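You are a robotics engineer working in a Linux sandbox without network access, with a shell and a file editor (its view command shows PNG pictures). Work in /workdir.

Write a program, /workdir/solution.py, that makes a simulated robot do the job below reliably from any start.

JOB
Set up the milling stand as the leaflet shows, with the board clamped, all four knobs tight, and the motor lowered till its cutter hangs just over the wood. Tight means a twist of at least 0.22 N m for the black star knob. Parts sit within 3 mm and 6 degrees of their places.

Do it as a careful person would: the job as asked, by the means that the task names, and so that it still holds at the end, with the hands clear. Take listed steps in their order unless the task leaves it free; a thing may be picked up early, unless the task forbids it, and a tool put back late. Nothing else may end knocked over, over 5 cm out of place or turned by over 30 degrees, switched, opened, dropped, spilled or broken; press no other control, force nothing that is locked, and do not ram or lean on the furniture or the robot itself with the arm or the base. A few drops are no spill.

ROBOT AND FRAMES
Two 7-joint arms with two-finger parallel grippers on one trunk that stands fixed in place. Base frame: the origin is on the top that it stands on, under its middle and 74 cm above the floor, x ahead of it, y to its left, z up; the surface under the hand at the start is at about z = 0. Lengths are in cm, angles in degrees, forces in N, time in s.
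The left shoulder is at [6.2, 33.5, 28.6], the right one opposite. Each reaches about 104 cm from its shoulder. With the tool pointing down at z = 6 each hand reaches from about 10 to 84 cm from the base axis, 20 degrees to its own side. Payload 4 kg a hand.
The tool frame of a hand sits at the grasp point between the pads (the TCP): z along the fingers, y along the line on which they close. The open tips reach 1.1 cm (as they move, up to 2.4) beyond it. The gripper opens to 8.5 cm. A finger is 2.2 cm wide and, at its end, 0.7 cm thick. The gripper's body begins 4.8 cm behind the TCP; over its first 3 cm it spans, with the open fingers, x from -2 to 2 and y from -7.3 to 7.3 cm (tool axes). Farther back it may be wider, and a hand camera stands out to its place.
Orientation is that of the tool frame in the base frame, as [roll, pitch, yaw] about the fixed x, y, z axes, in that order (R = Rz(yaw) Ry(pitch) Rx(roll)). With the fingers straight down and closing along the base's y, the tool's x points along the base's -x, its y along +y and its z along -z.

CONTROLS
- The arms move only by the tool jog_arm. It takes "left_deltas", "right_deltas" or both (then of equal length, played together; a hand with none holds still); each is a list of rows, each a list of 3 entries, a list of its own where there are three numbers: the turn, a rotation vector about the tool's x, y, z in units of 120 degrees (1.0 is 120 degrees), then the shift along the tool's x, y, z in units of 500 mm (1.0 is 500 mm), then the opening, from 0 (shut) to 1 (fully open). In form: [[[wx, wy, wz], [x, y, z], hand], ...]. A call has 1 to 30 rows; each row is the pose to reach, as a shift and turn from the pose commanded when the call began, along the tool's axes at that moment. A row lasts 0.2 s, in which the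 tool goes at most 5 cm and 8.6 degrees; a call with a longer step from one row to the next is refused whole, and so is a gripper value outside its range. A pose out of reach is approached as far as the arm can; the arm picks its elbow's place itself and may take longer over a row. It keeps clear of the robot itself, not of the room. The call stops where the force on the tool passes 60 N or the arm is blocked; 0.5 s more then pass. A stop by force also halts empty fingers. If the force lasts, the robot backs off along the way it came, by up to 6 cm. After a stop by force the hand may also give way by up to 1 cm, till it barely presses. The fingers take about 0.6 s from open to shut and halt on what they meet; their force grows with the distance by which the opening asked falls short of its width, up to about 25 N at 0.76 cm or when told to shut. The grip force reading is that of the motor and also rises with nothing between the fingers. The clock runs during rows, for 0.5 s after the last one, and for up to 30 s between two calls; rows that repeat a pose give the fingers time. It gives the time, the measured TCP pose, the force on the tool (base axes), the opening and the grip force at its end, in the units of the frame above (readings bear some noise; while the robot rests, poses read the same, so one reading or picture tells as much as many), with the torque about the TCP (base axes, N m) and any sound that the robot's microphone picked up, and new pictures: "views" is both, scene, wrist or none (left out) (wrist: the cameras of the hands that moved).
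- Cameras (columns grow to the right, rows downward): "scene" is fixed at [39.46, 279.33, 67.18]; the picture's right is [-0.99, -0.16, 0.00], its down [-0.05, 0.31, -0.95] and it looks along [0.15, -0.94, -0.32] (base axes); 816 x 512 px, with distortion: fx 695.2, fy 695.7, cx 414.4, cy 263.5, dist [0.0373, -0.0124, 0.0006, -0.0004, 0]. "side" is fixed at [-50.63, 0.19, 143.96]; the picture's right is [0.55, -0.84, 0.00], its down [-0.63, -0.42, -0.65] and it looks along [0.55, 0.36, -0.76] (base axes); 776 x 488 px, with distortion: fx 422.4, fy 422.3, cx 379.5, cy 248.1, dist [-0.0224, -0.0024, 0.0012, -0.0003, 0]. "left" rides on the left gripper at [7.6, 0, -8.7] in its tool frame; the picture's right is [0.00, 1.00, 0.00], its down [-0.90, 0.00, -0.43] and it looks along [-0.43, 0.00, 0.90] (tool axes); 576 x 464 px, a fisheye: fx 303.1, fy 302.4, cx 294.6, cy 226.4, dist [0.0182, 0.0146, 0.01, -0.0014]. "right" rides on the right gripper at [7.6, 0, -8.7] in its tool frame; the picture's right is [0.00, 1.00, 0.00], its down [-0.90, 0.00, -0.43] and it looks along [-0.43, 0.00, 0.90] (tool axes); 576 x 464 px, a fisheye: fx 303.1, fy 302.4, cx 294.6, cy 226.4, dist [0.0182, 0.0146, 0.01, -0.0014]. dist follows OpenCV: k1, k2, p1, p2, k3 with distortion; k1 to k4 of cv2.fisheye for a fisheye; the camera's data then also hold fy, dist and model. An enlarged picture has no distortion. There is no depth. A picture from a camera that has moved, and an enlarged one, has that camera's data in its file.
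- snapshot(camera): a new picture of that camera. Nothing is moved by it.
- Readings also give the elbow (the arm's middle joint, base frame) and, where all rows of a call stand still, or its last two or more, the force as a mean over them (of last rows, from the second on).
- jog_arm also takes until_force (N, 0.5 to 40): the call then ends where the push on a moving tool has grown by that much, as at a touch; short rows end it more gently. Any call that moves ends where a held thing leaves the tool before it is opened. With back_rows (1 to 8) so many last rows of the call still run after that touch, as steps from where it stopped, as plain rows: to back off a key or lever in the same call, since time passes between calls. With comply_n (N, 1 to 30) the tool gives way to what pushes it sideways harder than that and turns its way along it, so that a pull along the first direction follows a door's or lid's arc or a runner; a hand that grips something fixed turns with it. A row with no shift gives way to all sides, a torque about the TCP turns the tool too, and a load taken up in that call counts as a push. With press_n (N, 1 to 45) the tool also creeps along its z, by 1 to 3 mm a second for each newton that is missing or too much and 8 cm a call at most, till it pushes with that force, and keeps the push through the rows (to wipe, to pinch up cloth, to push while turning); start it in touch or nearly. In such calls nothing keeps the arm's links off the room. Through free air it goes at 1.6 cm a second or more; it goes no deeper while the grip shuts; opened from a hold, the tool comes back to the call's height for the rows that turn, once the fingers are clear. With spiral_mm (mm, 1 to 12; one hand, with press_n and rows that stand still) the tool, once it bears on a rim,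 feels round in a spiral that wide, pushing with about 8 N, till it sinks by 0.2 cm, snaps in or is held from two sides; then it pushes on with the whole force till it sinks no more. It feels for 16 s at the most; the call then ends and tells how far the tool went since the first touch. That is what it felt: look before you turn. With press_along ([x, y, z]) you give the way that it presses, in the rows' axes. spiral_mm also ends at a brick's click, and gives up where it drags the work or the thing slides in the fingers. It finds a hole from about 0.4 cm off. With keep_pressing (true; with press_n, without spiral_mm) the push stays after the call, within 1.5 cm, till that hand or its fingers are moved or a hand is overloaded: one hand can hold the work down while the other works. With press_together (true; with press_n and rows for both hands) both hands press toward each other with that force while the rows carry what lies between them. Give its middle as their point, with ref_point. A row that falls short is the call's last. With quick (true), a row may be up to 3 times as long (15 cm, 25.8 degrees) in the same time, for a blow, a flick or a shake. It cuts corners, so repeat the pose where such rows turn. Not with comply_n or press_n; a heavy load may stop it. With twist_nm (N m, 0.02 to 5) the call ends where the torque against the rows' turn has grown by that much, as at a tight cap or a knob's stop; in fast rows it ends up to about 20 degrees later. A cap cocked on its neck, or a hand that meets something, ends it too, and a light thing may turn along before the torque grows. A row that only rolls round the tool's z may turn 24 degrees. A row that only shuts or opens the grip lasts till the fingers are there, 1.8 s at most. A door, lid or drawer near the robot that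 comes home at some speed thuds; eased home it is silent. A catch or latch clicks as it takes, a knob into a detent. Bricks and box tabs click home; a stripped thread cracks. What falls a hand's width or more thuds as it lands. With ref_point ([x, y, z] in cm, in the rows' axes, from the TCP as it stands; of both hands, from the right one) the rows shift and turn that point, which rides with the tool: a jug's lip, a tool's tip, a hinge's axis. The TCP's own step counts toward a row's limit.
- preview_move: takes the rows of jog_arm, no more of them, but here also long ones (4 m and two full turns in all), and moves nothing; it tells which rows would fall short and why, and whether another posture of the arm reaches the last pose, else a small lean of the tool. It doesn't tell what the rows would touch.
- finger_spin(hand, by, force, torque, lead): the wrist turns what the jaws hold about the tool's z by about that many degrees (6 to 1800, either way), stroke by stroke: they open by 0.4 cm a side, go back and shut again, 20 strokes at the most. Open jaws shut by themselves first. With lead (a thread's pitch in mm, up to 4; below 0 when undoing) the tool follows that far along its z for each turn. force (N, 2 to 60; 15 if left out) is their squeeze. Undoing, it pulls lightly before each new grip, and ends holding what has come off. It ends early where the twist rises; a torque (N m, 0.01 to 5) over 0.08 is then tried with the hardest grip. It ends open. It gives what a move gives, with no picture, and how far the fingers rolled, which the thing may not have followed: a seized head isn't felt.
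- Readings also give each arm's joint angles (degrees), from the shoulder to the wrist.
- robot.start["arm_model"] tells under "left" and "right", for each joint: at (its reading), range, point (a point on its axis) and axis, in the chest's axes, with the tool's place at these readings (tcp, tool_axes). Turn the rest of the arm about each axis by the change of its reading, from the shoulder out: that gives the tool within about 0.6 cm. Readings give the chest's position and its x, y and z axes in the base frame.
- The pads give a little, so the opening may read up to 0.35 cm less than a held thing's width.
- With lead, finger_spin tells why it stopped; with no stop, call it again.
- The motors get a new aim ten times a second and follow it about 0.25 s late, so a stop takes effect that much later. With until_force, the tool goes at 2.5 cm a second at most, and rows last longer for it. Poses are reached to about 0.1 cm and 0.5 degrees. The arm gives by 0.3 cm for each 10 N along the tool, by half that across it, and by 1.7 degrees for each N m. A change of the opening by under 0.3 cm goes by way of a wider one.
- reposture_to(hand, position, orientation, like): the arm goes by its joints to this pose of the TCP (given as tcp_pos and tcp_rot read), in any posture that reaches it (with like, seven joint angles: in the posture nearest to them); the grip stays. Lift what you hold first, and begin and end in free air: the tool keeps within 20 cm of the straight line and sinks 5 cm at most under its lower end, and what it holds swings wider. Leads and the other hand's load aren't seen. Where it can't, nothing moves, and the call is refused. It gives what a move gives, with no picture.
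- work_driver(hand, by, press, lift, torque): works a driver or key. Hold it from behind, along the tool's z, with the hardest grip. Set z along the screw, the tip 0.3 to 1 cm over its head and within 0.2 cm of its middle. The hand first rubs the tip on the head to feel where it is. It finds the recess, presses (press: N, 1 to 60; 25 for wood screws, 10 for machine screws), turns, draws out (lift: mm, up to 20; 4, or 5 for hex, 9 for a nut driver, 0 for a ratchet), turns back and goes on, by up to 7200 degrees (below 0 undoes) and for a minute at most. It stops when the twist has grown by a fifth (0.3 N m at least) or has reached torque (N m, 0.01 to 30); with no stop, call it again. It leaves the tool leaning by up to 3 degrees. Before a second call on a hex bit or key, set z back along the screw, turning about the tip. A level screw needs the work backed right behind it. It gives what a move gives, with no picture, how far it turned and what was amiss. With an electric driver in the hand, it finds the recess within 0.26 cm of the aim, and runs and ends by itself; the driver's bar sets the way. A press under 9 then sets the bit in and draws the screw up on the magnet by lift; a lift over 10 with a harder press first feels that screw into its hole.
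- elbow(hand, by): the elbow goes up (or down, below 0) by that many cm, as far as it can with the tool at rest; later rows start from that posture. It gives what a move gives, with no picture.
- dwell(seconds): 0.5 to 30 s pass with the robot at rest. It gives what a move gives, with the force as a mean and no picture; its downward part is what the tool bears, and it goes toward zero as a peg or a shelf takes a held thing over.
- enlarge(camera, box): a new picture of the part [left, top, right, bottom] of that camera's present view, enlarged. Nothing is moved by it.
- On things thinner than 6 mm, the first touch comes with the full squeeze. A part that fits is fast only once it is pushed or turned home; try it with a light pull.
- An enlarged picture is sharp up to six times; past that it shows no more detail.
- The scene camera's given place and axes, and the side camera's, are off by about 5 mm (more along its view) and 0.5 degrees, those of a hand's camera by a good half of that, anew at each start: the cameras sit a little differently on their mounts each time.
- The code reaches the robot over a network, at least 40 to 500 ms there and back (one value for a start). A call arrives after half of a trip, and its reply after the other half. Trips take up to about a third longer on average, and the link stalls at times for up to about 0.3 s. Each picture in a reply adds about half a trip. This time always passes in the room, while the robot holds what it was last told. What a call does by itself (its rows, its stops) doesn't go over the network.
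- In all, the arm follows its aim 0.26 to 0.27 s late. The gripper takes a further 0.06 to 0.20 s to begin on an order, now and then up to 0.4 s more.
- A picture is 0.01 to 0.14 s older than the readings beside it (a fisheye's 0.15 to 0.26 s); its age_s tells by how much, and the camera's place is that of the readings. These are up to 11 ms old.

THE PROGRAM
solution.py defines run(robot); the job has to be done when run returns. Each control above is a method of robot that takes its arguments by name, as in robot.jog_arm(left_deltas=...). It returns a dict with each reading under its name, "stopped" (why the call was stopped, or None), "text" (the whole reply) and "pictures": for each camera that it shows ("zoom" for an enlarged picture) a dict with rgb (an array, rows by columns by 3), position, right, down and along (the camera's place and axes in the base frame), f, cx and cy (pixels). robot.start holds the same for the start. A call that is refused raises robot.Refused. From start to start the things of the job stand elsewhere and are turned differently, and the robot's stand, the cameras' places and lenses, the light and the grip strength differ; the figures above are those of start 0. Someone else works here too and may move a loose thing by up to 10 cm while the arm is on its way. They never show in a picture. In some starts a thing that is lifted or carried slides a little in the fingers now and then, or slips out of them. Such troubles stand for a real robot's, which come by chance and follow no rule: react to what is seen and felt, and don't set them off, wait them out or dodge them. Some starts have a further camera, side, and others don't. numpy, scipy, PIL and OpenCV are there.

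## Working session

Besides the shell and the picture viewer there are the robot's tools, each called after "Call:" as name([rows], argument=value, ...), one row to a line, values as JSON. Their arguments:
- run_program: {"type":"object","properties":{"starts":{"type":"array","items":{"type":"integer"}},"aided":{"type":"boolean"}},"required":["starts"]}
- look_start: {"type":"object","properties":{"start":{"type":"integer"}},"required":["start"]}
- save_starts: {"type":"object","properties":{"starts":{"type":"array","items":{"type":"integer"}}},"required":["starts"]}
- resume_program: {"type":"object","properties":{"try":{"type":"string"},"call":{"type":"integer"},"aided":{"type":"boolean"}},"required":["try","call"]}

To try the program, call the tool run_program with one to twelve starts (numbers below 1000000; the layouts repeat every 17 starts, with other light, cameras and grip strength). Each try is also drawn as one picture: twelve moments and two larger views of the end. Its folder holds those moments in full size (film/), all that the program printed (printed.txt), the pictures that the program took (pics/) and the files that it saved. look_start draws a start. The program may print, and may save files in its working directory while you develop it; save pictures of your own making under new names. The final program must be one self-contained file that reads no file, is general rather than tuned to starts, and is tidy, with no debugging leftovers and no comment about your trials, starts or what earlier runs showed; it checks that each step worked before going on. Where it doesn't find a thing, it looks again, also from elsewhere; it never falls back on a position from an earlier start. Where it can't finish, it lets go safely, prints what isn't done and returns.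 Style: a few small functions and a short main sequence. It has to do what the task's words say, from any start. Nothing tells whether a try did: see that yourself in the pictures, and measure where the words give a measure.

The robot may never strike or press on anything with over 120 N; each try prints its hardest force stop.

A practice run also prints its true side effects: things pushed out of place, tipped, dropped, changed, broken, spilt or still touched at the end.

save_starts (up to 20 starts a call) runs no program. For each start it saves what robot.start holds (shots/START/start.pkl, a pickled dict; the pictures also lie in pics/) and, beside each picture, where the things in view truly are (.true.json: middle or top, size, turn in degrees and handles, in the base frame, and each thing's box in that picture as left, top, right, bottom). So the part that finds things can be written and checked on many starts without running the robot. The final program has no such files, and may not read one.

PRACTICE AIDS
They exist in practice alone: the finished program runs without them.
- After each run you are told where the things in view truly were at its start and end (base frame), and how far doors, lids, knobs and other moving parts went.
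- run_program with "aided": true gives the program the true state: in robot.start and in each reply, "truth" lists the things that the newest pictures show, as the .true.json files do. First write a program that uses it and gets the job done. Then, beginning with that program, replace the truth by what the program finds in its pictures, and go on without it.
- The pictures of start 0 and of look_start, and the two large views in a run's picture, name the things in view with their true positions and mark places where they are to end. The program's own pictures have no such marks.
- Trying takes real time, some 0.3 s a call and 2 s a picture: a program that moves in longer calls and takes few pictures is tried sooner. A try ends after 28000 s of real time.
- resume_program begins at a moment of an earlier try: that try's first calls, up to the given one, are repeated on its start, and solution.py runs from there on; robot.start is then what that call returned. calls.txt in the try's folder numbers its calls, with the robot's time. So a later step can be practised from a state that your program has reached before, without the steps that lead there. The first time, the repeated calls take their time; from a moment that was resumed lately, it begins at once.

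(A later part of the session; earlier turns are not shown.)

```bash
cd /workdir/dev && cat src/3_vision.py src/4_hand.py
```

```text
# ---------------------------------------------------------------- vision

# Colours as log(red / green), log(blue / green) in white light. Black is told from grey by its brightness.
COLOURS = dict(table=(-.15, -.135), grey=(0, 0), paper=(.04, -.11), pale=(.18, -.33), dark=(.25, -.15),
               orange=(.65, -.75), red=(1.1, -.17), blue=(-.22, .3))
Match = namedtuple('Match', 'score shown crisp pose')


def chroma(rgb):
    logs = np.log(rgb + 4.)
    return logs[..., ::2] - logs[..., 1:2]


def light_tint(rgb):
    """The colour cast of a camera, from the green of the table."""
    colours = chroma(cv2.GaussianBlur(rgb, (0, 0), 2))
    return np.median(colours[(colours.sum(-1) < -.17) & (colours[..., 0] < -.04)], 0) - COLOURS['table']


def camera_pose(picture):
    axes = np.stack([picture[axis] for axis in ('right', 'down', 'along')], 1)
    return pose(picture['position'], Rotation.from_matrix(axes).as_rotvec(degrees=True))


def sample(image, pixels):
    return cv2.remap(image, pixels.astype(np.float32), None, cv2.INTER_LINEAR, borderValue=[np.nan] * 4)


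class View:
    """An enlarged picture from a hand's camera, with its pixels sorted by colour."""

    def __init__(self, hand, picture):
        self.hand, self.jaws = hand, [apply(hand.at, solid) for solid in jaws(hand.opening)]
        self.focal, self.centre = picture['f'], np.array([picture['cx'], picture['cy']]) - .5
        self.nominal = camera_pose(picture)
        self.rgb = cv2.GaussianBlur(picture['rgb'].astype(np.float32), (0, 0), .8)
        nearest = norm((chroma(self.rgb) - hand.tint)[..., None, :] - list(COLOURS.values()), axis=-1).argmin(-1)
        self.colours = {name: nearest == number for number, name in enumerate(COLOURS)}
        light, table = self.rgb.max(2), self.colours['table']
        dim = .7 * (np.median(light[table]) if table.mean() > .1 else 95)
        self.colours['grey'] |= self.colours['paper']
        black = self.colours['grey'] & (light < dim) | (light < .38 * dim)
        self.colours = {name: where & ~black for name, where in self.colours.items()} | dict(black=black)

    def camera(self):
        return self.nominal @ self.hand.mount

    def project(self, points):
        """The pixels of points that are given in the camera's frame."""
        return np.clip(self.centre + self.focal * points[..., :2] / np.maximum(points[..., 2:], .3), -1e5, 1e5)

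    def pixels(self, points):
        return self.project(apply(inv(self.camera()), points))

    def cover(self, solids, margin):
        """The pixels that the solids cover when they are swollen by a margin."""
        mask = np.zeros(self.rgb.shape[:2], np.uint8)
        for solid in (apply(inv(self.camera()), solid) for solid in solids):
            front, behind = solid[solid[:, 2] > 1], solid[solid[:, 2] <= 1, None]
            cuts = behind + (front - behind) * (1 - behind[..., 2:]) / (front - behind)[..., 2:]
            if len(front):
                hull = cv2.convexHull(self.project(np.vstack([front, *cuts])).astype(np.int32))
                cv2.fillConvexPoly(mask, hull, 1)
                cv2.polylines(mask, [hull], True, 1, int(2 + 2 * margin * self.focal / norm(solid.mean(0))))
        return mask > 0

    def evidence(self, kind, known):
        """The picture with a fourth layer: 1 for the kind's colour, 0 where a known thing explains that, else -1."""
        def cover_of(things, margin=.3):
            return self.cover([solid for thing in things for solid in thing.solids()], margin)

        image = np.dstack([self.rgb, self.colours['black'] - np.float32(1)])
        marks = self.cover([apply(thing.pose, mark) for thing in known for mark in thing.kind.marks], .3)
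        table, plate, boards = (cover_of(thing for thing in known if thing.kind in kinds)
                                for kinds in ([TABLE], [PLATE], [PALE, DARK, STRAP]))
        for colour in kind.colours:
            taken = marks | cover_of(thing for thing in known if colour in thing.kind.colours[:2] and thing.kind is not PLATE)
            if colour == 'grey':
                taken |= plate & ~ndimage.binary_erosion(boards, iterations=10)
            image[self.colours[colour], 3] = (table & ~taken)[self.colours[colour]]
        image[self.cover(self.jaws, .12)] = np.nan
        return image


def outline(view, kind, T):
    """Points on a kind's silhouette and marks, their outward normals in the picture, and which are on marks."""
    flats = [view.project(apply(T, solid)) for solid in kind.solids]
    loops = [solid[cv2.convexHull(flat.astype(np.float32), returnPoints=False)[:, 0]]
             for solid, flat in zip(kind.solids, flats)]
    loops += [mark for mark in kind.marks if (T[:3, 2] @ T[:3, 3] < 0) == (mark[0, 2] > 0)]
    sides = []
    for loop in loops:
        loop = np.vstack([loop, loop[:1]])
        flat = view.project(apply(T, loop))
        lengths = norm(np.diff(flat, axis=0), axis=1) + 1e-9
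        normals = np.diff(flat, axis=0)[:, ::-1] * (1, -1) / lengths[:, None]
        sides.append((loop, lengths, normals, (flat[1:] * normals).sum(1)))
    step, rows = max(sum(side[1].sum() for side in sides) / 130, 1.5), []
    for number, (loop, lengths, normals, _) in enumerate(sides):
        at = np.interp(np.arange(step / 2, lengths.sum(), step), np.r_[0, lengths.cumsum()], np.arange(len(loop)))
        i, part = at.astype(int), (at % 1)[:, None]
        points = loop[i] * (1 - part) + loop[i + 1] * part
        flat, is_mark = view.project(apply(T, points)), np.full(len(i), number >= len(flats))
        free = [(flat @ side[2].T - side[3]).max(1) > 1 for n, side in enumerate(sides[:len(flats)]) if n != number]
        rows.append(np.c_[points, normals[i], is_mark][is_mark | np.all(free, 0)])
    rows = np.vstack(rows)
    return rows[:, :3], rows[:, 3:5], rows[:, 5] > 0


def edges(view, image, kind, T, reach, relief):
    """Looks across the outline for the kind's edge, as far as reach.

    Returns a row (point, normal, pixel of the edge, pixels to a unit of error) for each edge that is found,
    and for each visible point how well the colours beside it agree, how well they could, and how crisp it is.
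    """
    camera = view.camera()
    points, normals, is_mark = outline(view, kind, inv(camera) @ T)
    seen, places = apply(inv(camera) @ T, points), apply(T, points)
    if len(points) == 0 or seen[:, 2].min() < 1:
        return np.zeros((0, 8)), np.zeros((0, 3))
    pixels, step = view.project(seen), np.maximum(reach * view.focal / seen[:, 2:] / 9, .7)
    strip = sample(image, pixels[:, None] + (np.arange(-13, 14) * step)[..., None] * normals[:, None])
    rays = (camera[:3, 3] - places) / norm(seen, axis=1, keepdims=True)
    sight = places[:, None] + np.arange(.3, 12, .7)[:, None] * rays[:, None]
    visible = np.isfinite(strip[:, 13, 3]) & (relief.clearance(sight, 0) > -.3)
    contrast = np.nan_to_num(norm(strip[:, 2:, :3] - strip[:, :-2, :3], axis=2))
    means = ndimage.uniform_filter1d(np.nan_to_num(strip[..., 3]), 3, axis=1)
    inner, outer, offsets = means[:, 1:20], means[:, 7:26], np.arange(-9, 10)
    response = np.sqrt(contrast[:, 3:22]) * (inner - outer + .5 * (inner > -.5)) * np.exp(-offsets ** 2 / 120)
    best, rows = response.argmax(1), np.arange(len(points))
    before, peak, after = (contrast[rows, best + shift] for shift in (2, 3, 4))
    offset = offsets[best] + np.clip((after - before) / np.maximum(4 * peak - 2 * before - 2 * after, 1e-3), -1, 1)
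    found = np.c_[points, normals, pixels + offset[:, None] * step * normals, step]
    inside, outside = (abs(np.nan_to_num(strip[:, side, 3])).mean(1) for side in (slice(9, 12), slice(15, 18)))
    agreement, telling = (inner - outer)[:, 9] / 2, (inside + outside) / 2
    weight, crisp = np.maximum(inside, outer[:, 9]), contrast[:, 10:15].max(1) / (strip[:, 13, :3].mean(1) + 8)
    votes = np.c_[weight * np.where(is_mark, 3 * agreement - telling, agreement), weight * telling,
                  np.clip(10 * crisp - .6, 0, 1)]
    return found[visible & (response.max(1) > 1.8)], votes[visible]


def fit(kind, images, relief, place, spread, reaches):
    """The numbers, of about the given spread, for which place(numbers, view) lays the outline on the edges."""
    x, spread = np.zeros(len(spread)), np.array(spread, float)
    for reach in reaches:
        found = {view: edges(view, image, kind, place(x * spread, view), reach, relief)[0]
                 for view, image in images.items()}

        def misfit(numbers):
            errors = [(view.pixels(apply(place(numbers * spread, view), rows[:, :3])) - rows[:, 5:7])
                      * rows[:, 3:5] / rows[:, 7:] for view, rows in found.items()]
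            return np.vstack([np.zeros((0, 2)), *errors]).sum(1)

        errors, change = misfit(x), np.zeros(len(x))
        slopes = np.stack([(misfit(x + nudge) - errors) * 100 if free else 0 * errors
                           for nudge, free in zip(np.eye(len(x)) / 100, spread)], 1)
        for width in (8, 4, 2, 1):
            weighted = slopes.T / (1 + ((errors + slopes @ change) / width) ** 2) / 6
            change = -np.linalg.solve(weighted @ slopes + np.eye(len(x)), weighted @ errors + x)
        x = x + change
    return x * spread


def nudged(kind, T, steps):
    """A thing's pose after a shift and a turn about its middle."""
    pivot = pose(apply(T, kind.middle[None])[..., 0, :])
    return pivot @ pose(steps[..., :3], steps[..., 3:]) @ inv(pivot) @ T


def align(kind, T, images, relief, spread, reaches, proof=1):
    """Shifts and turns a pose onto the edges.

    The score is about 1 for a perfect match; proof scales how much of the outline has to agree for that.
    Shown is 1 or more if enough of the outline is in sight to tell whether the thing is there.
    """
    T_fit = nudged(kind, T, fit(kind, images, relief, lambda x, _: nudged(kind, T, x), spread, reaches))
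    votes = np.vstack([edges(view, image, kind, T_fit, max(.5, kind.size / 22), relief)[1]
                       for view, image in images.items()])
    agreeing, telling, crisp, needed = *votes.sum(0), min(40, 8 * kind.size)
    score = agreeing / max(telling, len(votes) / 4, proof * needed)
    return Match(score, len(votes) / needed, crisp / max(len(votes), 1), T_fit)


def hunches(kind, rest, images, relief):
    """The spots where the pictures show most of a kind's colour, as (strength, x and y)."""
    floor = np.dstack(np.mgrid[-5:70:.6, -90:90:.6])
    floor = np.dstack([floor, relief.under(floor)])
    top = min(apply(rest, kind.solids[0])[:, 2].max(), 10)
    votes = np.array([sample(image, view.pixels(floor + height * Z))[..., 3]
                      for view, image in images.items() for height in (top, top / 2)])
    weights = np.isfinite(votes) / np.repeat([norm(floor - view.camera()[:3, 3], axis=2) / 30 for view in images], 2, 0) ** 4
    votes = np.clip(np.nansum(votes * weights, 0) / (weights.sum(0) + .1), 0, 1)
    scale = min(np.median(np.ptp(apply(rest, kind.solids[0]), axis=0)[:2]) / 1.8, 13)
    blobs = -ndimage.gaussian_laplace(votes, scale) * scale ** 2
    peaks = (blobs == ndimage.maximum_filter(blobs, 5)) & (blobs > .04)
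    return list(zip(blobs[peaks], floor[peaks, :2]))


def best_views(images, point, count):
    """Those of the images that show a point largest."""
    def scale(view):
        shown = np.isfinite(sample(images[view], view.pixels(point + ring(1.5, 0, corners=6))[None])).mean()
        return shown ** 2 * view.focal / norm(view.nominal[:3, 3] - point)

    return {view: images[view] for view in sorted(images, key=scale, reverse=True)[:count]}


def confirm(kind, T, images, relief):
    """How well the images show a thing at T, give or take a little."""
    images = best_views(images, apply(T, kind.middle[None])[0], 3)
    return align(kind, T, images, relief, (1, 1, 0, 0, 0, 8), (1.2, .8, .5, .3, .2), proof=.5)


def guesses(kind, starts, images, spread):
    """The few poses round the starts, each pointing another way, that best cover the kind's colour in all pictures."""
    random, poses, axis = np.random.default_rng(0), np.array(starts), 2 if 0 < kind.every < 90 else 0
    points = random.choice(kind.points(), 50) * .95 + kind.middle * .05
    for scale, count in ((1, 12), (.4, 10), (.15, 6), (.06, 3)):
        steps = random.normal(size=(1500, 6)) * spread * scale
        poses = np.vstack([poses, nudged(kind, np.resize(poses, (1500, 4, 4)), steps)])
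        cover = [sample(image[..., 3], view.pixels(apply(poses, points))) for view, image in images.items()]
        poses, kept = poses[np.argsort(-np.nansum(cover, (0, 2)))], []
        while len(poses) and len(kept) < count:
            kept.append(poses[0])
            poses = poses[poses[:, :3, axis] @ poses[0, :3, axis] < .9]
        poses = np.array(kept)
    return poses


def matches(kind, T, images, relief, tumbled):
    """Fits of a thing that rests about as at T. On uneven ground one that has tumbled may lean from that."""
    images = best_views(images, apply(T, kind.middle[None])[0], 3 + int(kind.size / 6))
    reaches, wide = np.geomspace(max(kind.size / 8, 1), .3, 5), kind.size / 3
    level = guesses(kind, [T], images, (wide, wide, 0, 0, 0, 120 * (kind.every > 0)))
    for guess in level:
        yield align(kind, guess, images, relief, (wide, wide, 0, 0, 0, 20), reaches)
    for guess in [level[0], *guesses(kind, [T, *level], images, (wide / 2,) * 3 + (25,) * 3)] if tumbled else ():
        match = align(kind, guess, images, relief, (wide, wide, 2, 20, 20, 20), reaches)
        uneven = np.ptp(relief.under(apply(match.pose, kind.points()), .4)) > .3
        yield match._replace(score=match.score - (.07 if uneven else .25))


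def merit(kind, match, relief):
    """The score of a match for a part: it has to be crisp, well in sight and not sunk into something."""
    points = apply(match.pose, kind.points())
    sunk = np.mean(points[:, 2] < relief.under(points) - .4) > .45
    return 0 if sunk else match.score * match.crisp ** 3 * min(1, match.shown / 4) ** .5


def search(kind, views, known, hints=()):
    """The best match for a thing of a kind that is none of the known things.

    It is upright, unless there are hints of poses near which it may have fallen.
    """
    relief, images = Relief(known), {view: view.evidence(kind, known) for view in views}
    rests, found = kind.rests if hints else kind.rests[:1], [Match(0, 0, 0, None)]
    rows = sorted((row for rest in rests for row in hunches(kind, rest, images, relief)), key=lambda row: -row[0])
    spots = [spot for i, (_, spot) in enumerate(rows) if all(norm(spot - other) > 1 for _, other in rows[:i])][:5]
    groups = [[pose(np.r_[spot - apply(rest, kind.middle[None])[0, :2], relief.under(spot)]) @ rest for rest in rests]
              for spot in spots]
    for group in groups + [hints]:
        found += [match._replace(score=merit(kind, match, relief)) if kind.sides else match
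                  for T in group for match in matches(kind, T, images, relief, bool(hints))]
        if max(match.score for match in found) > .75:
            break
    return max(found, key=lambda match: match.score)


# ---------------------------------------------------------------- the arms

UPPER_ARM, FOREARM, HAND_LENGTH = 42.08, 31.43, 31
JOINT_LOW, JOINT_HIGH = np.array([(-150, -115, -1, 24, -90, -110, -162), (150, 115, 1, 143, 90, 110, 162)])
OPEN, SLACK, HOVER = 8.5, .9, 8
PARKED = np.array([75, 0, 0, 95, 0, 85, 0])


class Hand:
    """One arm with its gripper and camera.

    at: where the tool is.  aim: where it was last told to be.
    part: what it holds.  origin: where that was taken.  hold: its pose in the tool frame.
    """

    def __init__(self, robot, name, side):
        self.robot, self.name, self.side = robot, name, side
        self.shoulder, self.signs = np.array([6, 33 * side, 28.6]), np.array([-side, 1, side, 1, side, 1, side])
        self.part = self.hold = self.origin = None
        self.width, self.asked, self.parked = 0, OPEN, False
        self.read(robot.start)
        self.aim, self.lens = self.at, robot.start['pictures'][name]
        self.tint, self.mount, self.offset = light_tint(self.lens['rgb']), np.eye(4), np.eye(4)

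    def joints(self, T):
        """The joint angles, elbow up, that put the tool at T."""
        x, y, z = np.moveaxis(T[..., :3, 3] - HAND_LENGTH * T[..., :3, 2] - self.shoulder, -1, 0)
        elbow = np.arccos(np.clip((x * x + y * y + z * z - UPPER_ARM ** 2 - FOREARM ** 2) / (2 * UPPER_ARM * FOREARM), -1, 1))
        lift = np.arctan2(np.hypot(x, y), z) - np.arctan2(FOREARM * np.sin(elbow), UPPER_ARM + FOREARM * np.cos(elbow))
        swing, lift, elbow = np.degrees([np.arctan2(y, x), lift, elbow])
        R = turned(Y, -lift - elbow) @ turned(Z, -swing) @ T @ turned(Z, 180)
        twist = np.degrees(np.arctan(R[..., 1, 2] / (R[..., 0, 2] + 1e-9)))
        R = turned(Z, -twist) @ R
        bend, roll = np.degrees([np.arctan2(R[..., 0, 2], R[..., 2, 2]), np.arctan2(R[..., 1, 0], R[..., 1, 1])])
        return np.stack([swing, lift, 0 * lift, elbow, twist, bend, roll], -1)

    def tool_at(self, joints):
        T = pose(self.shoulder)
        for axis, length, angle in zip((Z, Y, Z, Y, Z, Y, Z), (0, UPPER_ARM, 0, FOREARM, 0, HAND_LENGTH, 0), joints.T):
            T = T @ turned(axis, angle) @ pose(length * Z)
        return T @ turned(Z, 180)

    def strain(self, T):
        """How awkward a tool pose is for this arm; infinite if it cannot take it."""
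        q, wrist = self.joints(T), T[..., :2, 3] - HAND_LENGTH * T[..., :2, 2]
        to_other_arm = norm([T[..., :2, 3], wrist] - self.shoulder[:2] * (1, -1), axis=-1).min(0)
        cost = (q[..., 4] / 70) ** 2 + (q[..., 6] / 160) ** 2 + ((q[..., 3] - 90) / 55) ** 4 + 12 * (to_other_arm < 17)
        return np.where(((q > JOINT_LOW) & (q < JOINT_HIGH)).all(-1) & (to_other_arm > 13), cost, np.inf)

    def within_reach(self, T):
        """T, drawn in toward the shoulder if it is too far."""
        wrist = T[:3, 3] - HAND_LENGTH * T[:3, 2] - self.shoulder
        return pose(wrist * (1, 1, 0) * min(0, np.sqrt(max(72.3 ** 2 - wrist[2] ** 2, 1)) / norm(wrist[:2]) - 1)) @ T

    def read(self, reply):
        turn = Rotation.from_euler('xyz', reply[self.name + '_tcp_rot'], degrees=True).as_rotvec(degrees=True)
        self.at, self.opening = pose(reply[self.name + '_tcp_pos'], turn), reply[self.name + '_opening']
        if self.part and self.opening < self.width - .7:
            name, self.part, self.aim = self.part.kind.name, None, self.at
            raise Mishap(f'the {name} slipped out of the fingers')

    def move(self, T=None, opening=None, rest=0, **options):
        """Goes in a straight line; tells whether something stopped the tool on its way."""
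        T, self.asked = self.aim if T is None else T, self.asked if opening is None else opening
        change = inv(self.aim) @ T
        shift, turn = change[:3, 3], Rotation.from_matrix(change[:3, :3]).as_rotvec(degrees=True)
        count = int(max(norm(shift) / 3, norm(turn) / 6)) + 1
        rows = [[list(turn * part / 120), list(shift * part / 50), self.asked / OPEN]
                for part in np.minimum(np.arange(1, count + rest + 1) / count, 1)]
        reply = self.robot.jog_arm(**{self.name + '_deltas': rows}, views='none', **options)
        self.read(reply)
        stopped = bool(reply['stopped']) or norm((T - self.at)[:3, 3]) > 1
        if reply['stopped'] and 'until_force' in options:
            part = np.clip((inv(self.aim) @ self.at)[:3, 3] @ shift / (shift @ shift), 0, 1)
            self.aim = self.aim @ pose(shift * part, turn * part)
        else:
            self.aim = self.at if stopped or 'press_n' in options else T
        return stopped

    def swing(self, joints):
        """Goes to a posture by the joints."""
        T = self.tool_at(joints)
        reply = self.robot.reposture_to(hand=self.name, position=list(T[:3, 3]), like=list(joints * self.signs),
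                                        orientation=list(Rotation.from_matrix(T[:3, :3]).as_euler('xyz', degrees=True)))
        self.read(reply)
        self.aim = self.at if reply['stopped'] else T
        if reply['stopped']:
            raise Mishap('the arm was stopped')

    def travel(self, T, relief):
        """Rises just enough for the hand and its load to clear everything, swings across and comes down to T."""
        points = gripper(round(self.opening))
        if self.part:
            points = np.vstack([points, apply(self.hold, self.part.kind.points())])
        for height in np.arange(min(self.aim[2, 3], T[2, 3]), 55):
            start, end = (self.within_reach(raised(P, max(height - P[2, 3], 0))) for P in (self.aim, T))
            postures = np.linspace(self.joints(start), self.joints(end), 49)
            if relief.clearance(apply(self.tool_at(postures), points), 1.2).min() > 1.5:
                break
        else:
            raise Mishap('there is no free way')
        self.parked = False
        if not np.allclose(start, self.aim) and self.move(start):
            raise Mishap('the arm was stopped')
        try:
            self.swing(postures[-1])
        except self.robot.Refused:
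            for joints in postures[12::12]:
                self.swing(joints)
        if not np.allclose(end, T) and self.move(T):
            raise Mishap('the arm was stopped')

    def park(self, relief):
        if not self.parked:
            self.travel(self.tool_at(PARKED * (self.side, 1, 1, 1, 1, 1, 1)), relief)
            self.parked = True

    def let_go(self):
        """Eases the fingers, rises clear and opens fully."""
        self.part = None
        self.move(opening=min(self.opening + SLACK, OPEN), rest=3)
        self.move(self.within_reach(raised(self.aim, HOVER)))
        self.move(opening=OPEN, rest=2)

    def look(self, zoom=1):
        middle = np.array(self.lens['rgb'].shape[1::-1]) // 2
        half = int(middle.min() / zoom)
        reply = self.robot.enlarge(camera=self.name, box=np.r_[middle - half, middle + half].tolist())
        return View(self, reply['pictures']['zoom'])
```

```bash
cd /workdir/dev && cat src/5_bench.py src/6_plan.py
```

```text
# ---------------------------------------------------------------- knowing the bench

# Where to look from: a spot in the plate's frame and the turn of the wrist.
LOOKOUTS = [((x, side * y, 0), side * heading) for side in (1, -1)
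            for x, y, heading in ((12, 36, 0), (-8, 36, 0), (6, 38, 140))]
MORE_LOOKOUTS = [((x, side * y, 0), side * heading) for side in (1, -1)
                 for x, y, heading in ((0, 10, 0), (-14, 18, 90), (-12, 44, -90), (20, 46, -90), (-22, 8, -90))]


class Bench:
    """The two hands and all that is known of the things in front of them."""

    def __init__(self, robot):
        self.hands, self.troubles = [Hand(robot, 'left', 1), Hand(robot, 'right', -1)], (Mishap, robot.Refused)
        self.table, self.plate = Thing(TABLE, pose(30 * X), True), Thing(PLATE, None, True)
        self.unseen, self.last_spot, self.seat, self.tried = Thing(UNSEEN, np.eye(4), True), None, None, []
        self.things = [self.table, self.plate, self.unseen, Thing(TRUNK, np.eye(4), True), Thing(SHELF, pose(80 * X), True)]
        self.things += [Thing(ARM_BASE, pose(hand.shoulder * (1, 1, 0)), True) for hand in self.hands]
        self.things += [Thing(kind) for kind in (LEAFLET, PALE, DARK, RACK, BLOCK, BRIDGE, MOTOR)]
        self.things += [Thing(kind) for kind in [STRAP, SLEEVE] * 2 + [PEG, KNOB] * 4 + [POST] * 2]

    def known(self, but=None):
        return [thing for thing in self.things if thing.pose is not None and thing is not but]

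    def visible(self, but=None):
        return [thing for thing in self.known(but) if thing.kind.colours]

    def loose(self):
        return [thing for thing in self.known() if not thing.fixed]

    def missing(self):
        return [thing for thing in self.things if thing.pose is None]

    def bring(self, hand, T):
        """Takes a hand to T, with the other one out of its way."""
        relief = Relief(self.known())
        self.hands[hand is self.hands[0]].park(relief)
        hand.travel(T, relief)

    def view_of(self, spot, heading, height=27, hands=None, back=-3, zoom=1):
        """Looks down at a spot, with the wrist turned by about heading and the tool set back from it."""
        relief, hands = Relief(self.known()), hands or self.hands
        aside = np.vstack([np.zeros(3), ring(5, 0, corners=8), ring(10, 0, corners=8), ring(16, 5, corners=8), 8 * Z])
        tools = product(pose(np.r_[spot[:2], height] + aside), turned(Z, np.arange(0, 360, 20)), pose(back * X), DOWN)
        costs = np.where(relief.clearance(apply(tools, gripper(OPEN)), 1.2) > 2.5, np.repeat(norm(aside, axis=1), 18), np.inf)
        costs = np.array([costs / 2 + hand.strain(tools) + ((hand.joints(tools)[:, 6] - heading) / 25) ** 2
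                          + 2 * hand.parked for hand in hands])
        if np.isinf(costs.min()):
            raise Mishap('a place cannot be seen')
        which, best = np.unravel_index(costs.argmin(), costs.shape)
        self.bring(hands[which], tools[best])
        return hands[which].look(zoom)

    def views_of(self, lookouts, **how):
        """The views from those of the lookouts that a hand can get to."""
        views = []
        for lookout in lookouts:
            with suppress(*self.troubles):
                views.append(self.view_of(*lookout, **how))
        return views

    def lookouts(self, rows):
        return [(apply(self.plate.pose, np.array([spot]))[0], heading) for spot, heading in rows]


def find_plate(bench, views):
    for y in (5, 25, -20, None):
        match = search(PLATE, views, bench.visible())
        if match.score > .6:
            bench.plate.pose = bench.table.pose = match.pose @ turned(Z, 180 * (match.pose[0, 0] < 0))
            bench.things.append(Thing(FITTINGS, bench.plate.pose, True))
            return
        if y is not None:
            views += bench.views_of([((30, y), 0, 30)])
    raise Mishap('the base plate is not to be seen')


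def calibrate(bench, hand):
    """Finds how a hand's camera sits on its mount, and where this hand sees the plate."""
    views = bench.views_of([(bench.plate.middle(), *how) for how in ((-85, 29), (0, 20), (85, 24))], hands=[hand])
    images = {view: view.evidence(PLATE, [bench.table]) for view in views}

    def plate(x):
        return bench.plate.pose @ pose((x[0], x[1], 0), x[2] * Z)

    def as_seen(x, view):
        return view.nominal @ inv(pose(x[3:6], x[6:])) @ inv(view.nominal) @ plate(x)

    x = fit(PLATE, images, Relief([]), as_seen, (3, 3, 5, 1, 1, 1, 1.5, 1.5, 1.5), np.geomspace(2.5, .3, 8))
    hand.mount, hand.offset = pose(x[3:6], x[6:]), plate(x) @ inv(bench.plate.pose)
    return views


def check(bench, thing, views):
    known = bench.visible(thing)
    return confirm(thing.kind, thing.pose, {view: view.evidence(thing.kind, known) for view in views}, Relief(known))


def review(bench, things, views, target=None):
    """Updates the places of the things that the views show, and forgets what is gone. The target has to be seen."""
    for thing in things:
        match = check(bench, thing, views)
        if match.score > .45 and (match.shown >= 1 or thing is target):
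            thing.pose = match.pose
        elif match.score < .3 and match.shown >= 1 or thing is target:
            thing.pose = None


def locate(bench, kind, views):
    """The pose of an upright thing, or None."""
    match = search(kind, views, bench.visible())
    return match.pose if match.score > .35 else None


def relocate(bench, kind, views):
    """The pose of a thing that may have tumbled, once it has been looked at closely from three sides; or None."""
    hints, spots = [bench.seat, pose(np.r_[bench.last_spot[:2], Relief(bench.known()).under(bench.last_spot)])], []
    while (match := search(kind, views, bench.visible(), hints)).score > .3 and len(spots) < 3:
        spot = Thing(kind, match.pose).middle()
        if any(norm(spot - other) < 1 + kind.size / 4 for other in spots):
            return match.pose if match.score > .45 else None
        spots.append(spot)
        views += bench.views_of([(spot, heading, spot[2] + 7 + kind.size / 2) for heading in (110, 0, -110)],
                                back=4, zoom=np.clip(12 / kind.size, 1, 2))
    return None


def take_stock(bench, views, lookouts, tumbled):
    """Looks from one lookout after another until the places of all things are known."""
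    for lookout in lookouts + [None]:
        review(bench, bench.loose(), views)
        for thing in bench.missing():
            thing.pose = (relocate if tumbled and thing.kind.sides else locate)(bench, thing.kind, views)
        if not bench.missing():
            return
        views += bench.views_of([lookout] if lookout else [])
    raise Mishap(f'the {bench.missing()[0].kind.name} is not to be seen')


def survey(bench):
    views = [hand.look() for hand in bench.hands]
    find_plate(bench, views)
    for hand, lookouts in zip(bench.hands[::-1], (LOOKOUTS[3:], LOOKOUTS[:3])):
        views += calibrate(bench, hand) + bench.views_of(bench.lookouts(lookouts))
    take_stock(bench, views, bench.lookouts(MORE_LOOKOUTS), False)
    bench.things.remove(bench.unseen)


def find_again(bench):
    """Looks for what is missing, first round the spot where it was lost."""
    spot = bench.last_spot
    lookouts = sorted(bench.lookouts(LOOKOUTS + MORE_LOOKOUTS), key=lambda lookout: norm(lookout[0] - spot))
    take_stock(bench, bench.views_of([(spot, heading, 22) for heading in (-60, 60)]), lookouts, True)


# ---------------------------------------------------------------- planning

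Move = namedtuple('Move', 'cost thing hand grip like target to_seat')


def options(bench, thing, T):
    """What it costs each hand to hold a thing at T in each grip, and which of its likes that takes."""
    kind, others = thing.kind, bench.known(thing)
    ground, relief = Relief(others), Relief(others + [Thing(kind, T)])
    grips, widths, grip_costs = map(np.array, zip(*kind.grips()))
    tools = product(T, kind.likes, grips)
    tilt, costs = 180 - lean(tools), np.full((2, len(tools)), np.inf)
    live = (tilt < 66) & (tools[:, 2, 3] > 1)
    for hand, row in zip(bench.hands, costs):
        row[live] = (hand.strain(tools[live]) + hand.strain(raised(tools[live], max(HOVER, kind.lead + 2))) / 2
                     + sum(6 * (norm(tools[live] - tool, axis=(1, 2)) < 1.3) for who, tool in bench.tried if who is hand))
    costs += (tilt / 20) ** 2 + np.resize(grip_costs, len(tools))
    for width in set(widths):
        tips = (fingertip(width) - fingertip(width + SLACK)) * Z
        shut, eased, wide = (dots(jaws(width + slack)[:2], .7) + tips * (slack > 0) for slack in (0, SLACK, SLACK + 1.2))
        for points, around, margin, height, penalty in (
                (shut, ground, .2, .1, np.inf), (eased, relief, .2, .1, np.inf),
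                (gripper(width + SLACK) + tips, relief, .2, .1, np.inf), (gripper(OPEN), relief, .8, 1 - HOVER, np.inf),
                (wide, relief, .2, .2, 2), (wide, relief, .6, .2, 1)):
            live = np.flatnonzero(np.isfinite(costs).any(0) & (np.resize(widths, len(tools)) == width))
            costs[:, live[around.clearance(apply(tools[live], points), margin) < height]] += penalty
    costs = costs.reshape(2, len(kind.likes), len(grips))
    return costs.min(1), costs.argmin(1)


def resting_places(bench, thing, stands):
    """Poses on free spots of the table where a thing can be put down for a new grip."""
    kind, relief, places = thing.kind, Relief(bench.known(thing)), []
    spots = apply(bench.table.pose, np.mgrid[-16:25:2, -52:53:2, :1].reshape(3, -1).T)
    room = ndimage.distance_transform_edt(relief.map < .1)[cells(spots)] * CELL
    merit = np.minimum(room - kind.size / 2, 7) - abs(spots[:, 1]) / 20
    for _ in range(6):
        spot = spots[merit.argmax()]
        merit[norm(spots - spot, axis=1) < 12] = -np.inf
        places += [pose(spot, heading * Z) @ stand for stand in stands
                   for heading in range(0, 360 if lean(stand) else kind.every, 60)]
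    return [T for T in places if relief.under(apply(T, kind.points()), 1.2).max() < .1]


def route(bench, thing, seat, places):
    """The first move of the cheapest way to the seat by way of the places."""
    places, grips = [thing.pose, seat] + places, thing.kind.grips()
    costs, likes = map(np.array, zip(*(options(bench, thing, T) for T in places)))
    if thing.kind is KNOB:
        costs[1, :, np.array([lean(grip.tool) < 179 for grip in grips])] = np.inf
    moves = costs[:, None] + costs
    totals = moves[0] + dijkstra(moves.min((2, 3)), indices=1)[:, None, None]
    totals[0] = np.inf
    to, hand, grip = np.unravel_index(totals.argmin(), totals.shape)
    like, like_there = thing.kind.likes[likes[[0, to], hand, grip]]
    return Move(totals.min(), thing, bench.hands[hand], grips[grip], like, places[to] @ like_there, to == 1)


def plan(bench, things, seat):
    """The next move toward filling a seat: straight there or to a place for a new grip. None if no grip will do."""
    kind = things[0].kind
    bridge = next(thing for thing in bench.things if thing.kind is BRIDGE)
    for count in range(len(kind.stands) + 1):
        moves = [route(bench, thing, seat, resting_places(bench, thing, kind.stands[:count])) for thing in things]
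        move = min(moves, key=lambda move: move.cost + min(norm(move.thing.middle() - bridge.middle()), 10))
        if move.cost < 16:
            break
    return move if move.cost < np.inf else None


def plan_drag(bench, thing):
    """A hand, a pose with its shut fingertips on top of a thing, and a shift that takes the thing toward the open."""
    ground, points = Relief(bench.known(thing)), apply(thing.pose, thing.kind.points())
    room = ndimage.distance_transform_edt(ground.map < points[:, 2].min() + .5) * CELL
    shifts = np.vstack([ring(3, 0, corners=12), ring(1.6, 0, corners=8)])
    gains = np.array([np.percentile(room[cells(points + shift / 2)], 10)
                      + np.isfinite(options(bench, thing, pose(shift / 2) @ thing.pose)[0]).any() for shift in shifts])
    top = np.r_[thing.middle()[:2], Relief([thing]).under(thing.middle(), .6)]
    tools = product(pose(top), turned(Z, np.arange(0, 360, 30)), turned(Y, np.arange(-40, 41, 20)), DOWN,
                    pose(-fingertip(0) * Z))
    clear = [ground.clearance(apply(tools, gripper(0)) + shift, .3) > .2 for shift in [0 * Z, *shifts]]
    costs = np.array([hand.strain(tools) + hand.strain(raised(tools, HOVER)) for hand in bench.hands])
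    costs = costs[:, None] + (180 - lean(tools)) / 5 - 30 * gains[:, None] + np.where(clear[0] & clear[1:], 0, np.inf)
    if np.isinf(costs.min()):
        raise Mishap(f'no hand can get at the {thing.kind.name}')
    hand, shift, tool = np.unravel_index(costs.argmin(), costs.shape)
    return bench.hands[hand], tools[tool], shifts[shift]
```

```bash
cd /workdir/dev && cat src/7_task.py src/9_main.py; cat build.sh hook.py x_drop.py ed.py
```

```text
# ---------------------------------------------------------------- the steps

ATTEMPTS = 20


def allow_for_slide(bench, hand):
    """Looks whether the held part has sunk or swung between the pads."""
    view, kind, known = hand.look(), hand.part.kind, bench.visible()
    pads, down = pose((fingertip(hand.width) - 1) * Z), -hand.at[2, :3] * (1, 0, 1)

    def held(sink, swing, aside=0, roll=0, yaw=0):
        return pads @ pose(sink * down + aside * Y, (roll, swing, yaw)) @ inv(pads) @ hand.hold

    sink, swing, *_ = fit(kind, {view: view.evidence(kind, known)}, Relief(known), lambda x, _: hand.at @ held(*x),
                          (1, 3, .1, 2, 3), (1, .7, .5, .3, .2))
    hand.hold = held(sink * (sink > .35), swing * (abs(swing) > 4.5 and kind is not KNOB))


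def pick(bench, move):
    """Looks at a thing from close by, grips it and draws it up."""
    thing, hand, grip = move.thing, move.hand, move.grip
    planned, bench.last_spot = thing.pose, thing.middle()
    bench.tried.append((hand, planned @ move.like @ grip.tool))
    bench.bring(hand, raised(planned @ move.like @ grip.tool, HOVER))
    review(bench, [other for other in bench.loose() if norm(other.middle() - bench.last_spot) < 12], [hand.look()], thing)
    if bench.missing() or norm((thing.pose - planned)[:3, 3]) > .6:
        raise Mishap('something is not where it was')
    tool = thing.pose @ move.like @ grip.tool
    hand.move(raised(tool, HOVER), grip.width + SLACK, rest=1)
    if hand.move(raised(tool, 4), until_force=8) or hand.move(tool, until_force=6):
        raise Mishap('the fingers met something')
    error = (inv(hand.at) @ tool)[:3, 3]
    if norm(error) > .4:
        raise Mishap('the hand fell short')
    hand.move(opening=0, rest=3)
    if abs(hand.opening - grip.width + .15) > .6:
        raise Mishap(f'the fingers missed the {thing.kind.name}')
    hand.part, hand.width, hand.hold = thing, hand.opening, pose(error * (1, 0, 1)) @ inv(grip.tool)
    hand.origin, thing.pose = thing.pose @ move.like, None
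    hand.move(raised(tool, min(thing.kind.lead, 2.5)), until_force=25)


def carry(bench, hand, target, height):
    """Brings the held part over a place. Returns the tool's pose that sets it there."""
    planned = target @ inv(hand.hold)
    bench.tried.append((hand, planned))
    bench.bring(hand, raised(planned, height))
    allow_for_slide(bench, hand)
    tool = target @ inv(hand.hold)
    if not np.allclose(tool, planned):
        hand.move(raised(tool, height), until_force=10)
    return tool


def drag(bench, thing):
    """Rolls or slides a thing out of a tight spot, under the fingertips."""
    hand, tool, shift = plan_drag(bench, thing)
    bench.bring(hand, raised(tool, HOVER))
    hand.move(opening=0, rest=3)
    thing.pose, bench.last_spot = None, thing.middle()
    if hand.move(raised(tool, -.8), until_force=4):
        hand.move(raised(hand.aim, -.2))
        hand.move(pose(shift) @ hand.aim, until_force=20)
    hand.let_go()


def set_down(bench, hand, target):
    """Lowers the held part until it bears, and lets go. What does not stand level may then roll."""
    hand.move(raised(carry(bench, hand, target, min(hand.part.kind.lead, 6) + 1.5), -.5), until_force=5)
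    hand.part.pose, bench.last_spot = None if 1 < lean(target) < 179 else target, target[:3, 3]
    hand.let_go()


def insert(bench, hand, seat):
    """Brings the held part over its seat and pushes it home, feeling for the way in."""
    kind = hand.part.kind
    tool = carry(bench, hand, seat, kind.lead + 2)
    hand.move(raised(tool, -.5), until_force=5 if kind is KNOB else 8)
    for radius in (4, 7):
        if hand.at[2, 3] - tool[2, 3] > radius / 16:
            feel = dict(comply_n=3) if kind in (PALE, DARK) else dict(spiral_mm=radius)
            hand.move(rest=5, press_n=15, press_along=(-hand.at[2, :3]).tolist(), **feel)
    if hand.at[2, 3] - tool[2, 3] > (1 if kind is KNOB else .55):
        raise Mishap(f'the {kind.name} does not go in')
    hand.part.pose, hand.part, bench.last_spot = seat, None, seat[:3, 3]


def tighten(hand):
    """Spins the knob between the fingers down its thread. Returns how far it sank if it came tight there, else 0."""
    top = hand.at[2, 3]
    for _ in range(6):
        reply = hand.robot.finger_spin(hand=hand.name, by=1800, lead=1.25, torque=.35, force=20)
        hand.read(reply)
        hand.aim, hand.asked, sunk = hand.at, hand.opening, top - hand.at[2, 3]
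        if sunk > 1.4 or hand.opening < 2:
            break
        if sunk > .4 and 'rose to the torque' in reply['text']:
            return sunk
    return 0


def seat_part(bench, move):
    """Puts the held part in, and makes sure that it sits there."""
    thing, hand, kind = move.thing, move.hand, move.thing.kind
    seat = hand.offset @ move.target
    insert(bench, hand, seat)
    sunk = tighten(hand) if kind is KNOB else 0
    hand.let_go()
    if sunk:
        thing.pose, thing.fixed = raised(seat, -sunk), True
        return
    review(bench, [thing], [hand.look()], thing)
    if kind is KNOB or thing.pose is None or norm((thing.pose - seat)[:2, 3]) > (.2 if kind in (PALE, DARK) else .4):
        raise Mishap(f'the {kind.name} does not sit right')
    thing.fixed = True


def free_hands(bench):
    """Puts back what is held, and opens the fingers."""
    for hand in bench.hands:
        if hand.part:
            set_down(bench, hand, hand.origin)
        elif hand.asked < OPEN:
            bench.last_spot = hand.at[:3, 3]
            hand.let_go()


def install(bench, kind, seat):
    """Does one step of the leaflet, and goes on from whatever happens on the way."""
    things = [thing for thing in bench.things if thing.kind is kind and not thing.fixed]
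    bench.seat, bench.tried = seat, []
    for _ in range(ATTEMPTS):
        try:
            free_hands(bench)
            if bench.missing():
                find_again(bench)
            move = plan(bench, things, seat)
            if move is None:
                drag(bench, things[0])
                continue
            things = [move.thing] if move.thing in things else things
            pick(bench, move)
            if move.to_seat:
                return seat_part(bench, move)
            set_down(bench, move.hand, move.target)
        except bench.troubles as trouble:
            print(f'{kind.name}: {trouble}')
    raise Mishap(f'the {kind.name} cannot be put in')


def withdraw(bench):
    """Leaves both hands empty and clear of the stand."""
    for _ in range(3):
        try:
            free_hands(bench)
            for hand in bench.hands:
                hand.park(Relief(bench.known()))
            return
        except bench.troubles as trouble:
            print(f'Withdrawing: {trouble}')


def run(robot):
    bench, steps = Bench(robot), list(STEPS)
    try:
        survey(bench)
        while steps:
            kind, seat = steps[0]
            install(bench, kind, bench.plate.pose @ seat)
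            steps.pop(0)
    except bench.troubles as trouble:
        print(f'Stopped: {trouble}. Not done:', ', '.join(kind.name for kind, _ in steps))
    withdraw(bench)
#!/bin/bash
cd /workdir/dev; cat src/*.py > sol.py
if [ "$1" = clean ]; then cp sol.py ../solution.py; else cat sol.py hook.py $1 > ../solution.py; fi
python3 lint.py ../solution.py; python3 -c "import ast;ast.parse(open('/workdir/solution.py').read())"; wc -l sol.py


# ================= development hook
import pickle, time, traceback
LOG = open('log.txt', 'w')
def log(*a): print(*a, file=LOG, flush=True)
STATE = dict(bench=None, n=0, truth=None, time=0)
def hd(T): return round(float(np.degrees(np.arctan2(T[1, 0], T[0, 0]))), 1)
def show(T): return 'None' if T is None else f'{T[:3, 3].round(2).tolist()} hd {hd(T)} lean {lean(T):.1f}'
class Spy:
    def __init__(s, r): s.r, s.start, s.Refused = r, r.start, r.Refused
    def __getattr__(s, name):
        def call(**kw):
            STATE['n'] += 1
            try: o = getattr(s.r, name)(**kw)
            except s.r.Refused as e:
                log(STATE['n'], name, 'REFUSED', e, {k: np.round(v, 1).tolist() for k, v in kw.items() if k in ('position', 'like', 'orientation')}); raise
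            if 'truth' in o: STATE['truth'] = o['truth']
            n = kw.get('hand') or ('left' if 'left_deltas' in kw else 'right')
            if 'time' in o and name != 'enlarge':
                STATE['time'] = o['time']
                extra = [l for l in o['text'].split('\n') if not l.startswith(('left', 'right', 'chest', 'time'))]
                opts = {k: v for k, v in kw.items() if k not in ('hand', 'views', 'position', 'orientation', 'like', 'left_deltas', 'right_deltas')}
                log(STATE['n'], f"{o['time']:.0f}s", n[0], name[:3], opts or '', o[n + '_tcp_pos'], o[n + '_tcp_rot'], 'F', o[n + '_force'], 'M', o[n + '_moment'], 'w', o[n + '_opening'], [int(a) for a in o[n + '_joint angles']], *[e[:230] for e in extra])
            return o
        return call
_view = View.__init__
def _init(self, hand, picture):
    _view(self, hand, picture)
    b = STATE['bench']; self.number = STATE['n']
    d = dict(picture, rgb=cv2.imencode('.png', picture['rgb'])[1], at=hand.at, opening=hand.opening, tint=hand.tint, mount=hand.mount, offset=hand.offset, hand=hand.name, truth=STATE['truth'],
             hold=hand.hold if hand.part else None, held=hand.part.kind.name if hand.part else None, things=[(t.kind.name, t.pose, t.fixed) for t in b.things])
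    pickle.dump(d, open(f'v{self.number:03d}.pkl', 'wb')); log(self.number, 'view', hand.name, 'f', picture['f'])
View.__init__ = _init
_bench = Bench.__init__
def _binit(self, robot): STATE['bench'] = self; _bench(self, robot)
Bench.__init__ = _binit
_mis = Mishap.__init__
Mishap.__init__ = lambda self, *a: (log('!! MISHAP', *a), _mis(self, *a))[1]
def _wrap(name, fmt):
    if name not in globals(): return
    f = globals()[name]
    def g(*a, **k):
        t = time.time(); r = f(*a, **k); log('#', name, fmt(r, *a), f'({time.time() - t:.1f}s)'); return r
    globals()[name] = g
def near_truth(kind, T):
    if T is None or not STATE['truth']: return ''
    m = apply(T, kind.middle[None])[0]
    c = [t for t in STATE['truth'] if t['name'].endswith(kind.name)]
    if not c: return ''
    t = min(c, key=lambda t: norm(t['centre'] - m))
    return f"err {(m - t['centre']).round(2).tolist()} true yaw {t['yaw']} tilt {t['tilt']}" if norm(t['centre'] - m) < 3 else ''
_wrap('search', lambda r, kind, *a: f'{kind.name} {r.score:.2f} {show(r.pose)} {near_truth(kind, r.pose)}')
_wrap('check', lambda r, b, t, *a: f'{t.kind.name} {r.score:.2f} {r.shown} {show(r.pose)} moved {(r.pose - t.pose)[:2, 3].round(2)} {near_truth(t.kind, r.pose)}')
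_wrap('calibrate', lambda r, b, h: f'{h.name} {show(h.offset @ b.plate.pose)} mount {h.mount[:3, 3].round(2)} {Rotation.from_matrix(h.mount[:3, :3]).as_rotvec(degrees=True).round(2)}')
def plan_txt(m):
    if m is None: return 'NONE'
    tool = m.thing.pose @ m.like @ m.grip.tool
    return f"{m.thing.kind.name} {m.hand.name} cost {m.cost:.1f} tilt {180 - lean(tool):.0f} at {tool[:3, 3].round(1)} grip {m.grip.tool[:3, 3].round(1)} w {m.grip.width} to {'seat' if m.to_seat else show(m.target)}"
_wrap('plan', lambda r, *a: plan_txt(r))
_slide = allow_for_slide
def allow_for_slide(b, h):
    before = h.hold; _slide(b, h); k = h.part.kind; d = h.hold @ inv(before); m = apply(before, k.middle[None])
    log(f"# in_hand {k.name} seen-hold {(h.at[:3, :3] @ (apply(d, m) - m)[0]).round(2)} rot(tool) {Rotation.from_matrix(d[:3, :3]).as_rotvec(degrees=True).round(1)} | hold {near_truth(k, h.at @ h.hold)} hd {hd(h.at @ h.hold)}")
_wrap('plan_drag', lambda r, b, t: f'{t.kind.name} {r[0].name} {show(r[1])} by {r[2].round(1)}')
_wrap('find_again', lambda r, *a: '')
_install = install
def install(b, kind, seat):
    log(f"==== {kind.name} -> {show(seat)}"); _install(b, kind, seat)
_run = run
def run(robot):
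    t = time.time()
    try: _run(Spy(robot))
    except Exception: log(traceback.format_exc()); print(traceback.format_exc()[-400:])
    print('wall', round(time.time() - t), 'cpu', round(time.process_time()))

# ================= drop test (development only)
ATTEMPTS = 12
RNG = np.random.default_rng(int(time.time() * 1000) % 100000)
DROP = dict(due=False)
_swing = Hand.swing
def swing(self, joints):
    if not (self.part and DROP['due']): return _swing(self, joints)
    DROP['due'] = False; q = self.joints(self.aim); f = RNG.uniform(0, .95)
    _swing(self, q + f * (joints - q)); way = (self.tool_at(joints) - self.aim)[:3, 3]
    name, width = self.part.kind.name, self.width; self.part = None
    self.move(pose(way * min(1, 9 / norm(way))) @ self.aim, min(width + .6, OPEN), rest=2)
    raise Mishap(f'the {name} was DROPPED on purpose')
Hand.swing = swing
def tighten(hand):
    reply = hand.robot.finger_spin(hand=hand.name, by=400, lead=1.25, torque=.35, force=20)
    hand.read(reply); hand.aim, hand.asked = hand.at, hand.opening
    return .15 * (hand.opening > 2)
_install2 = install
def install(b, kind, seat):
    DROP['due'] = RNG.random() < {PEG: .6, KNOB: .7, PALE: .6, DARK: .6, BRIDGE: .7, MOTOR: .8}.get(kind, .9)
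    before = [t for t in b.things if t.fixed]
    try: _install2(b, kind, seat)
    except b.troubles as e:
        log('!! MISHAP gave up: STEP FAILED HERE')
        try: free_hands(b)
        except b.troubles: pass
        for t in b.missing(): b.things.remove(t)
        left = [t for t in b.loose() if t.kind is kind]
        todo = sum(k is kind for k, _ in STEPS) - sum(t.kind is kind and t.fixed for t in b.things) - 1
        if len(left) > todo: min(left, key=lambda t: norm(t.middle() - b.last_spot)).fixed = True
import builtins
def print(*a, **k):
    if not k and not str(a[0]).startswith(('wall', 'Stop', 'Trace')) and 'rror' not in str(a[0]): return
    builtins.print(*a, **k)
def sub(p,*pairs):
    p='/workdir/dev/src/'+[f for f in __import__('os').listdir('/workdir/dev/src') if f.startswith(str(p))][0]
    s=open(p).read()
    for a,b in zip(pairs[::2],pairs[1::2]):
        assert s.count(a)==1,(p,a,s.count(a)); s=s.replace(a,b)
    open(p,'w').write(s)
def func(p,name,new):
    import re
    p='/workdir/dev/src/'+[f for f in __import__('os').listdir('/workdir/dev/src') if f.startswith(str(p))][0]
    s=open(p).read(); m=re.search(r'^( *)def '+name+r'\(',s,re.M); ind=m[1]
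    e=re.search(r'\n+(?= {0,%d}\S)|\n*\Z'%len(ind),s[m.end():]); 
    open(p,'w').write(s[:m.start()]+new.strip('\n')+s[m.end()+e.start():])
```

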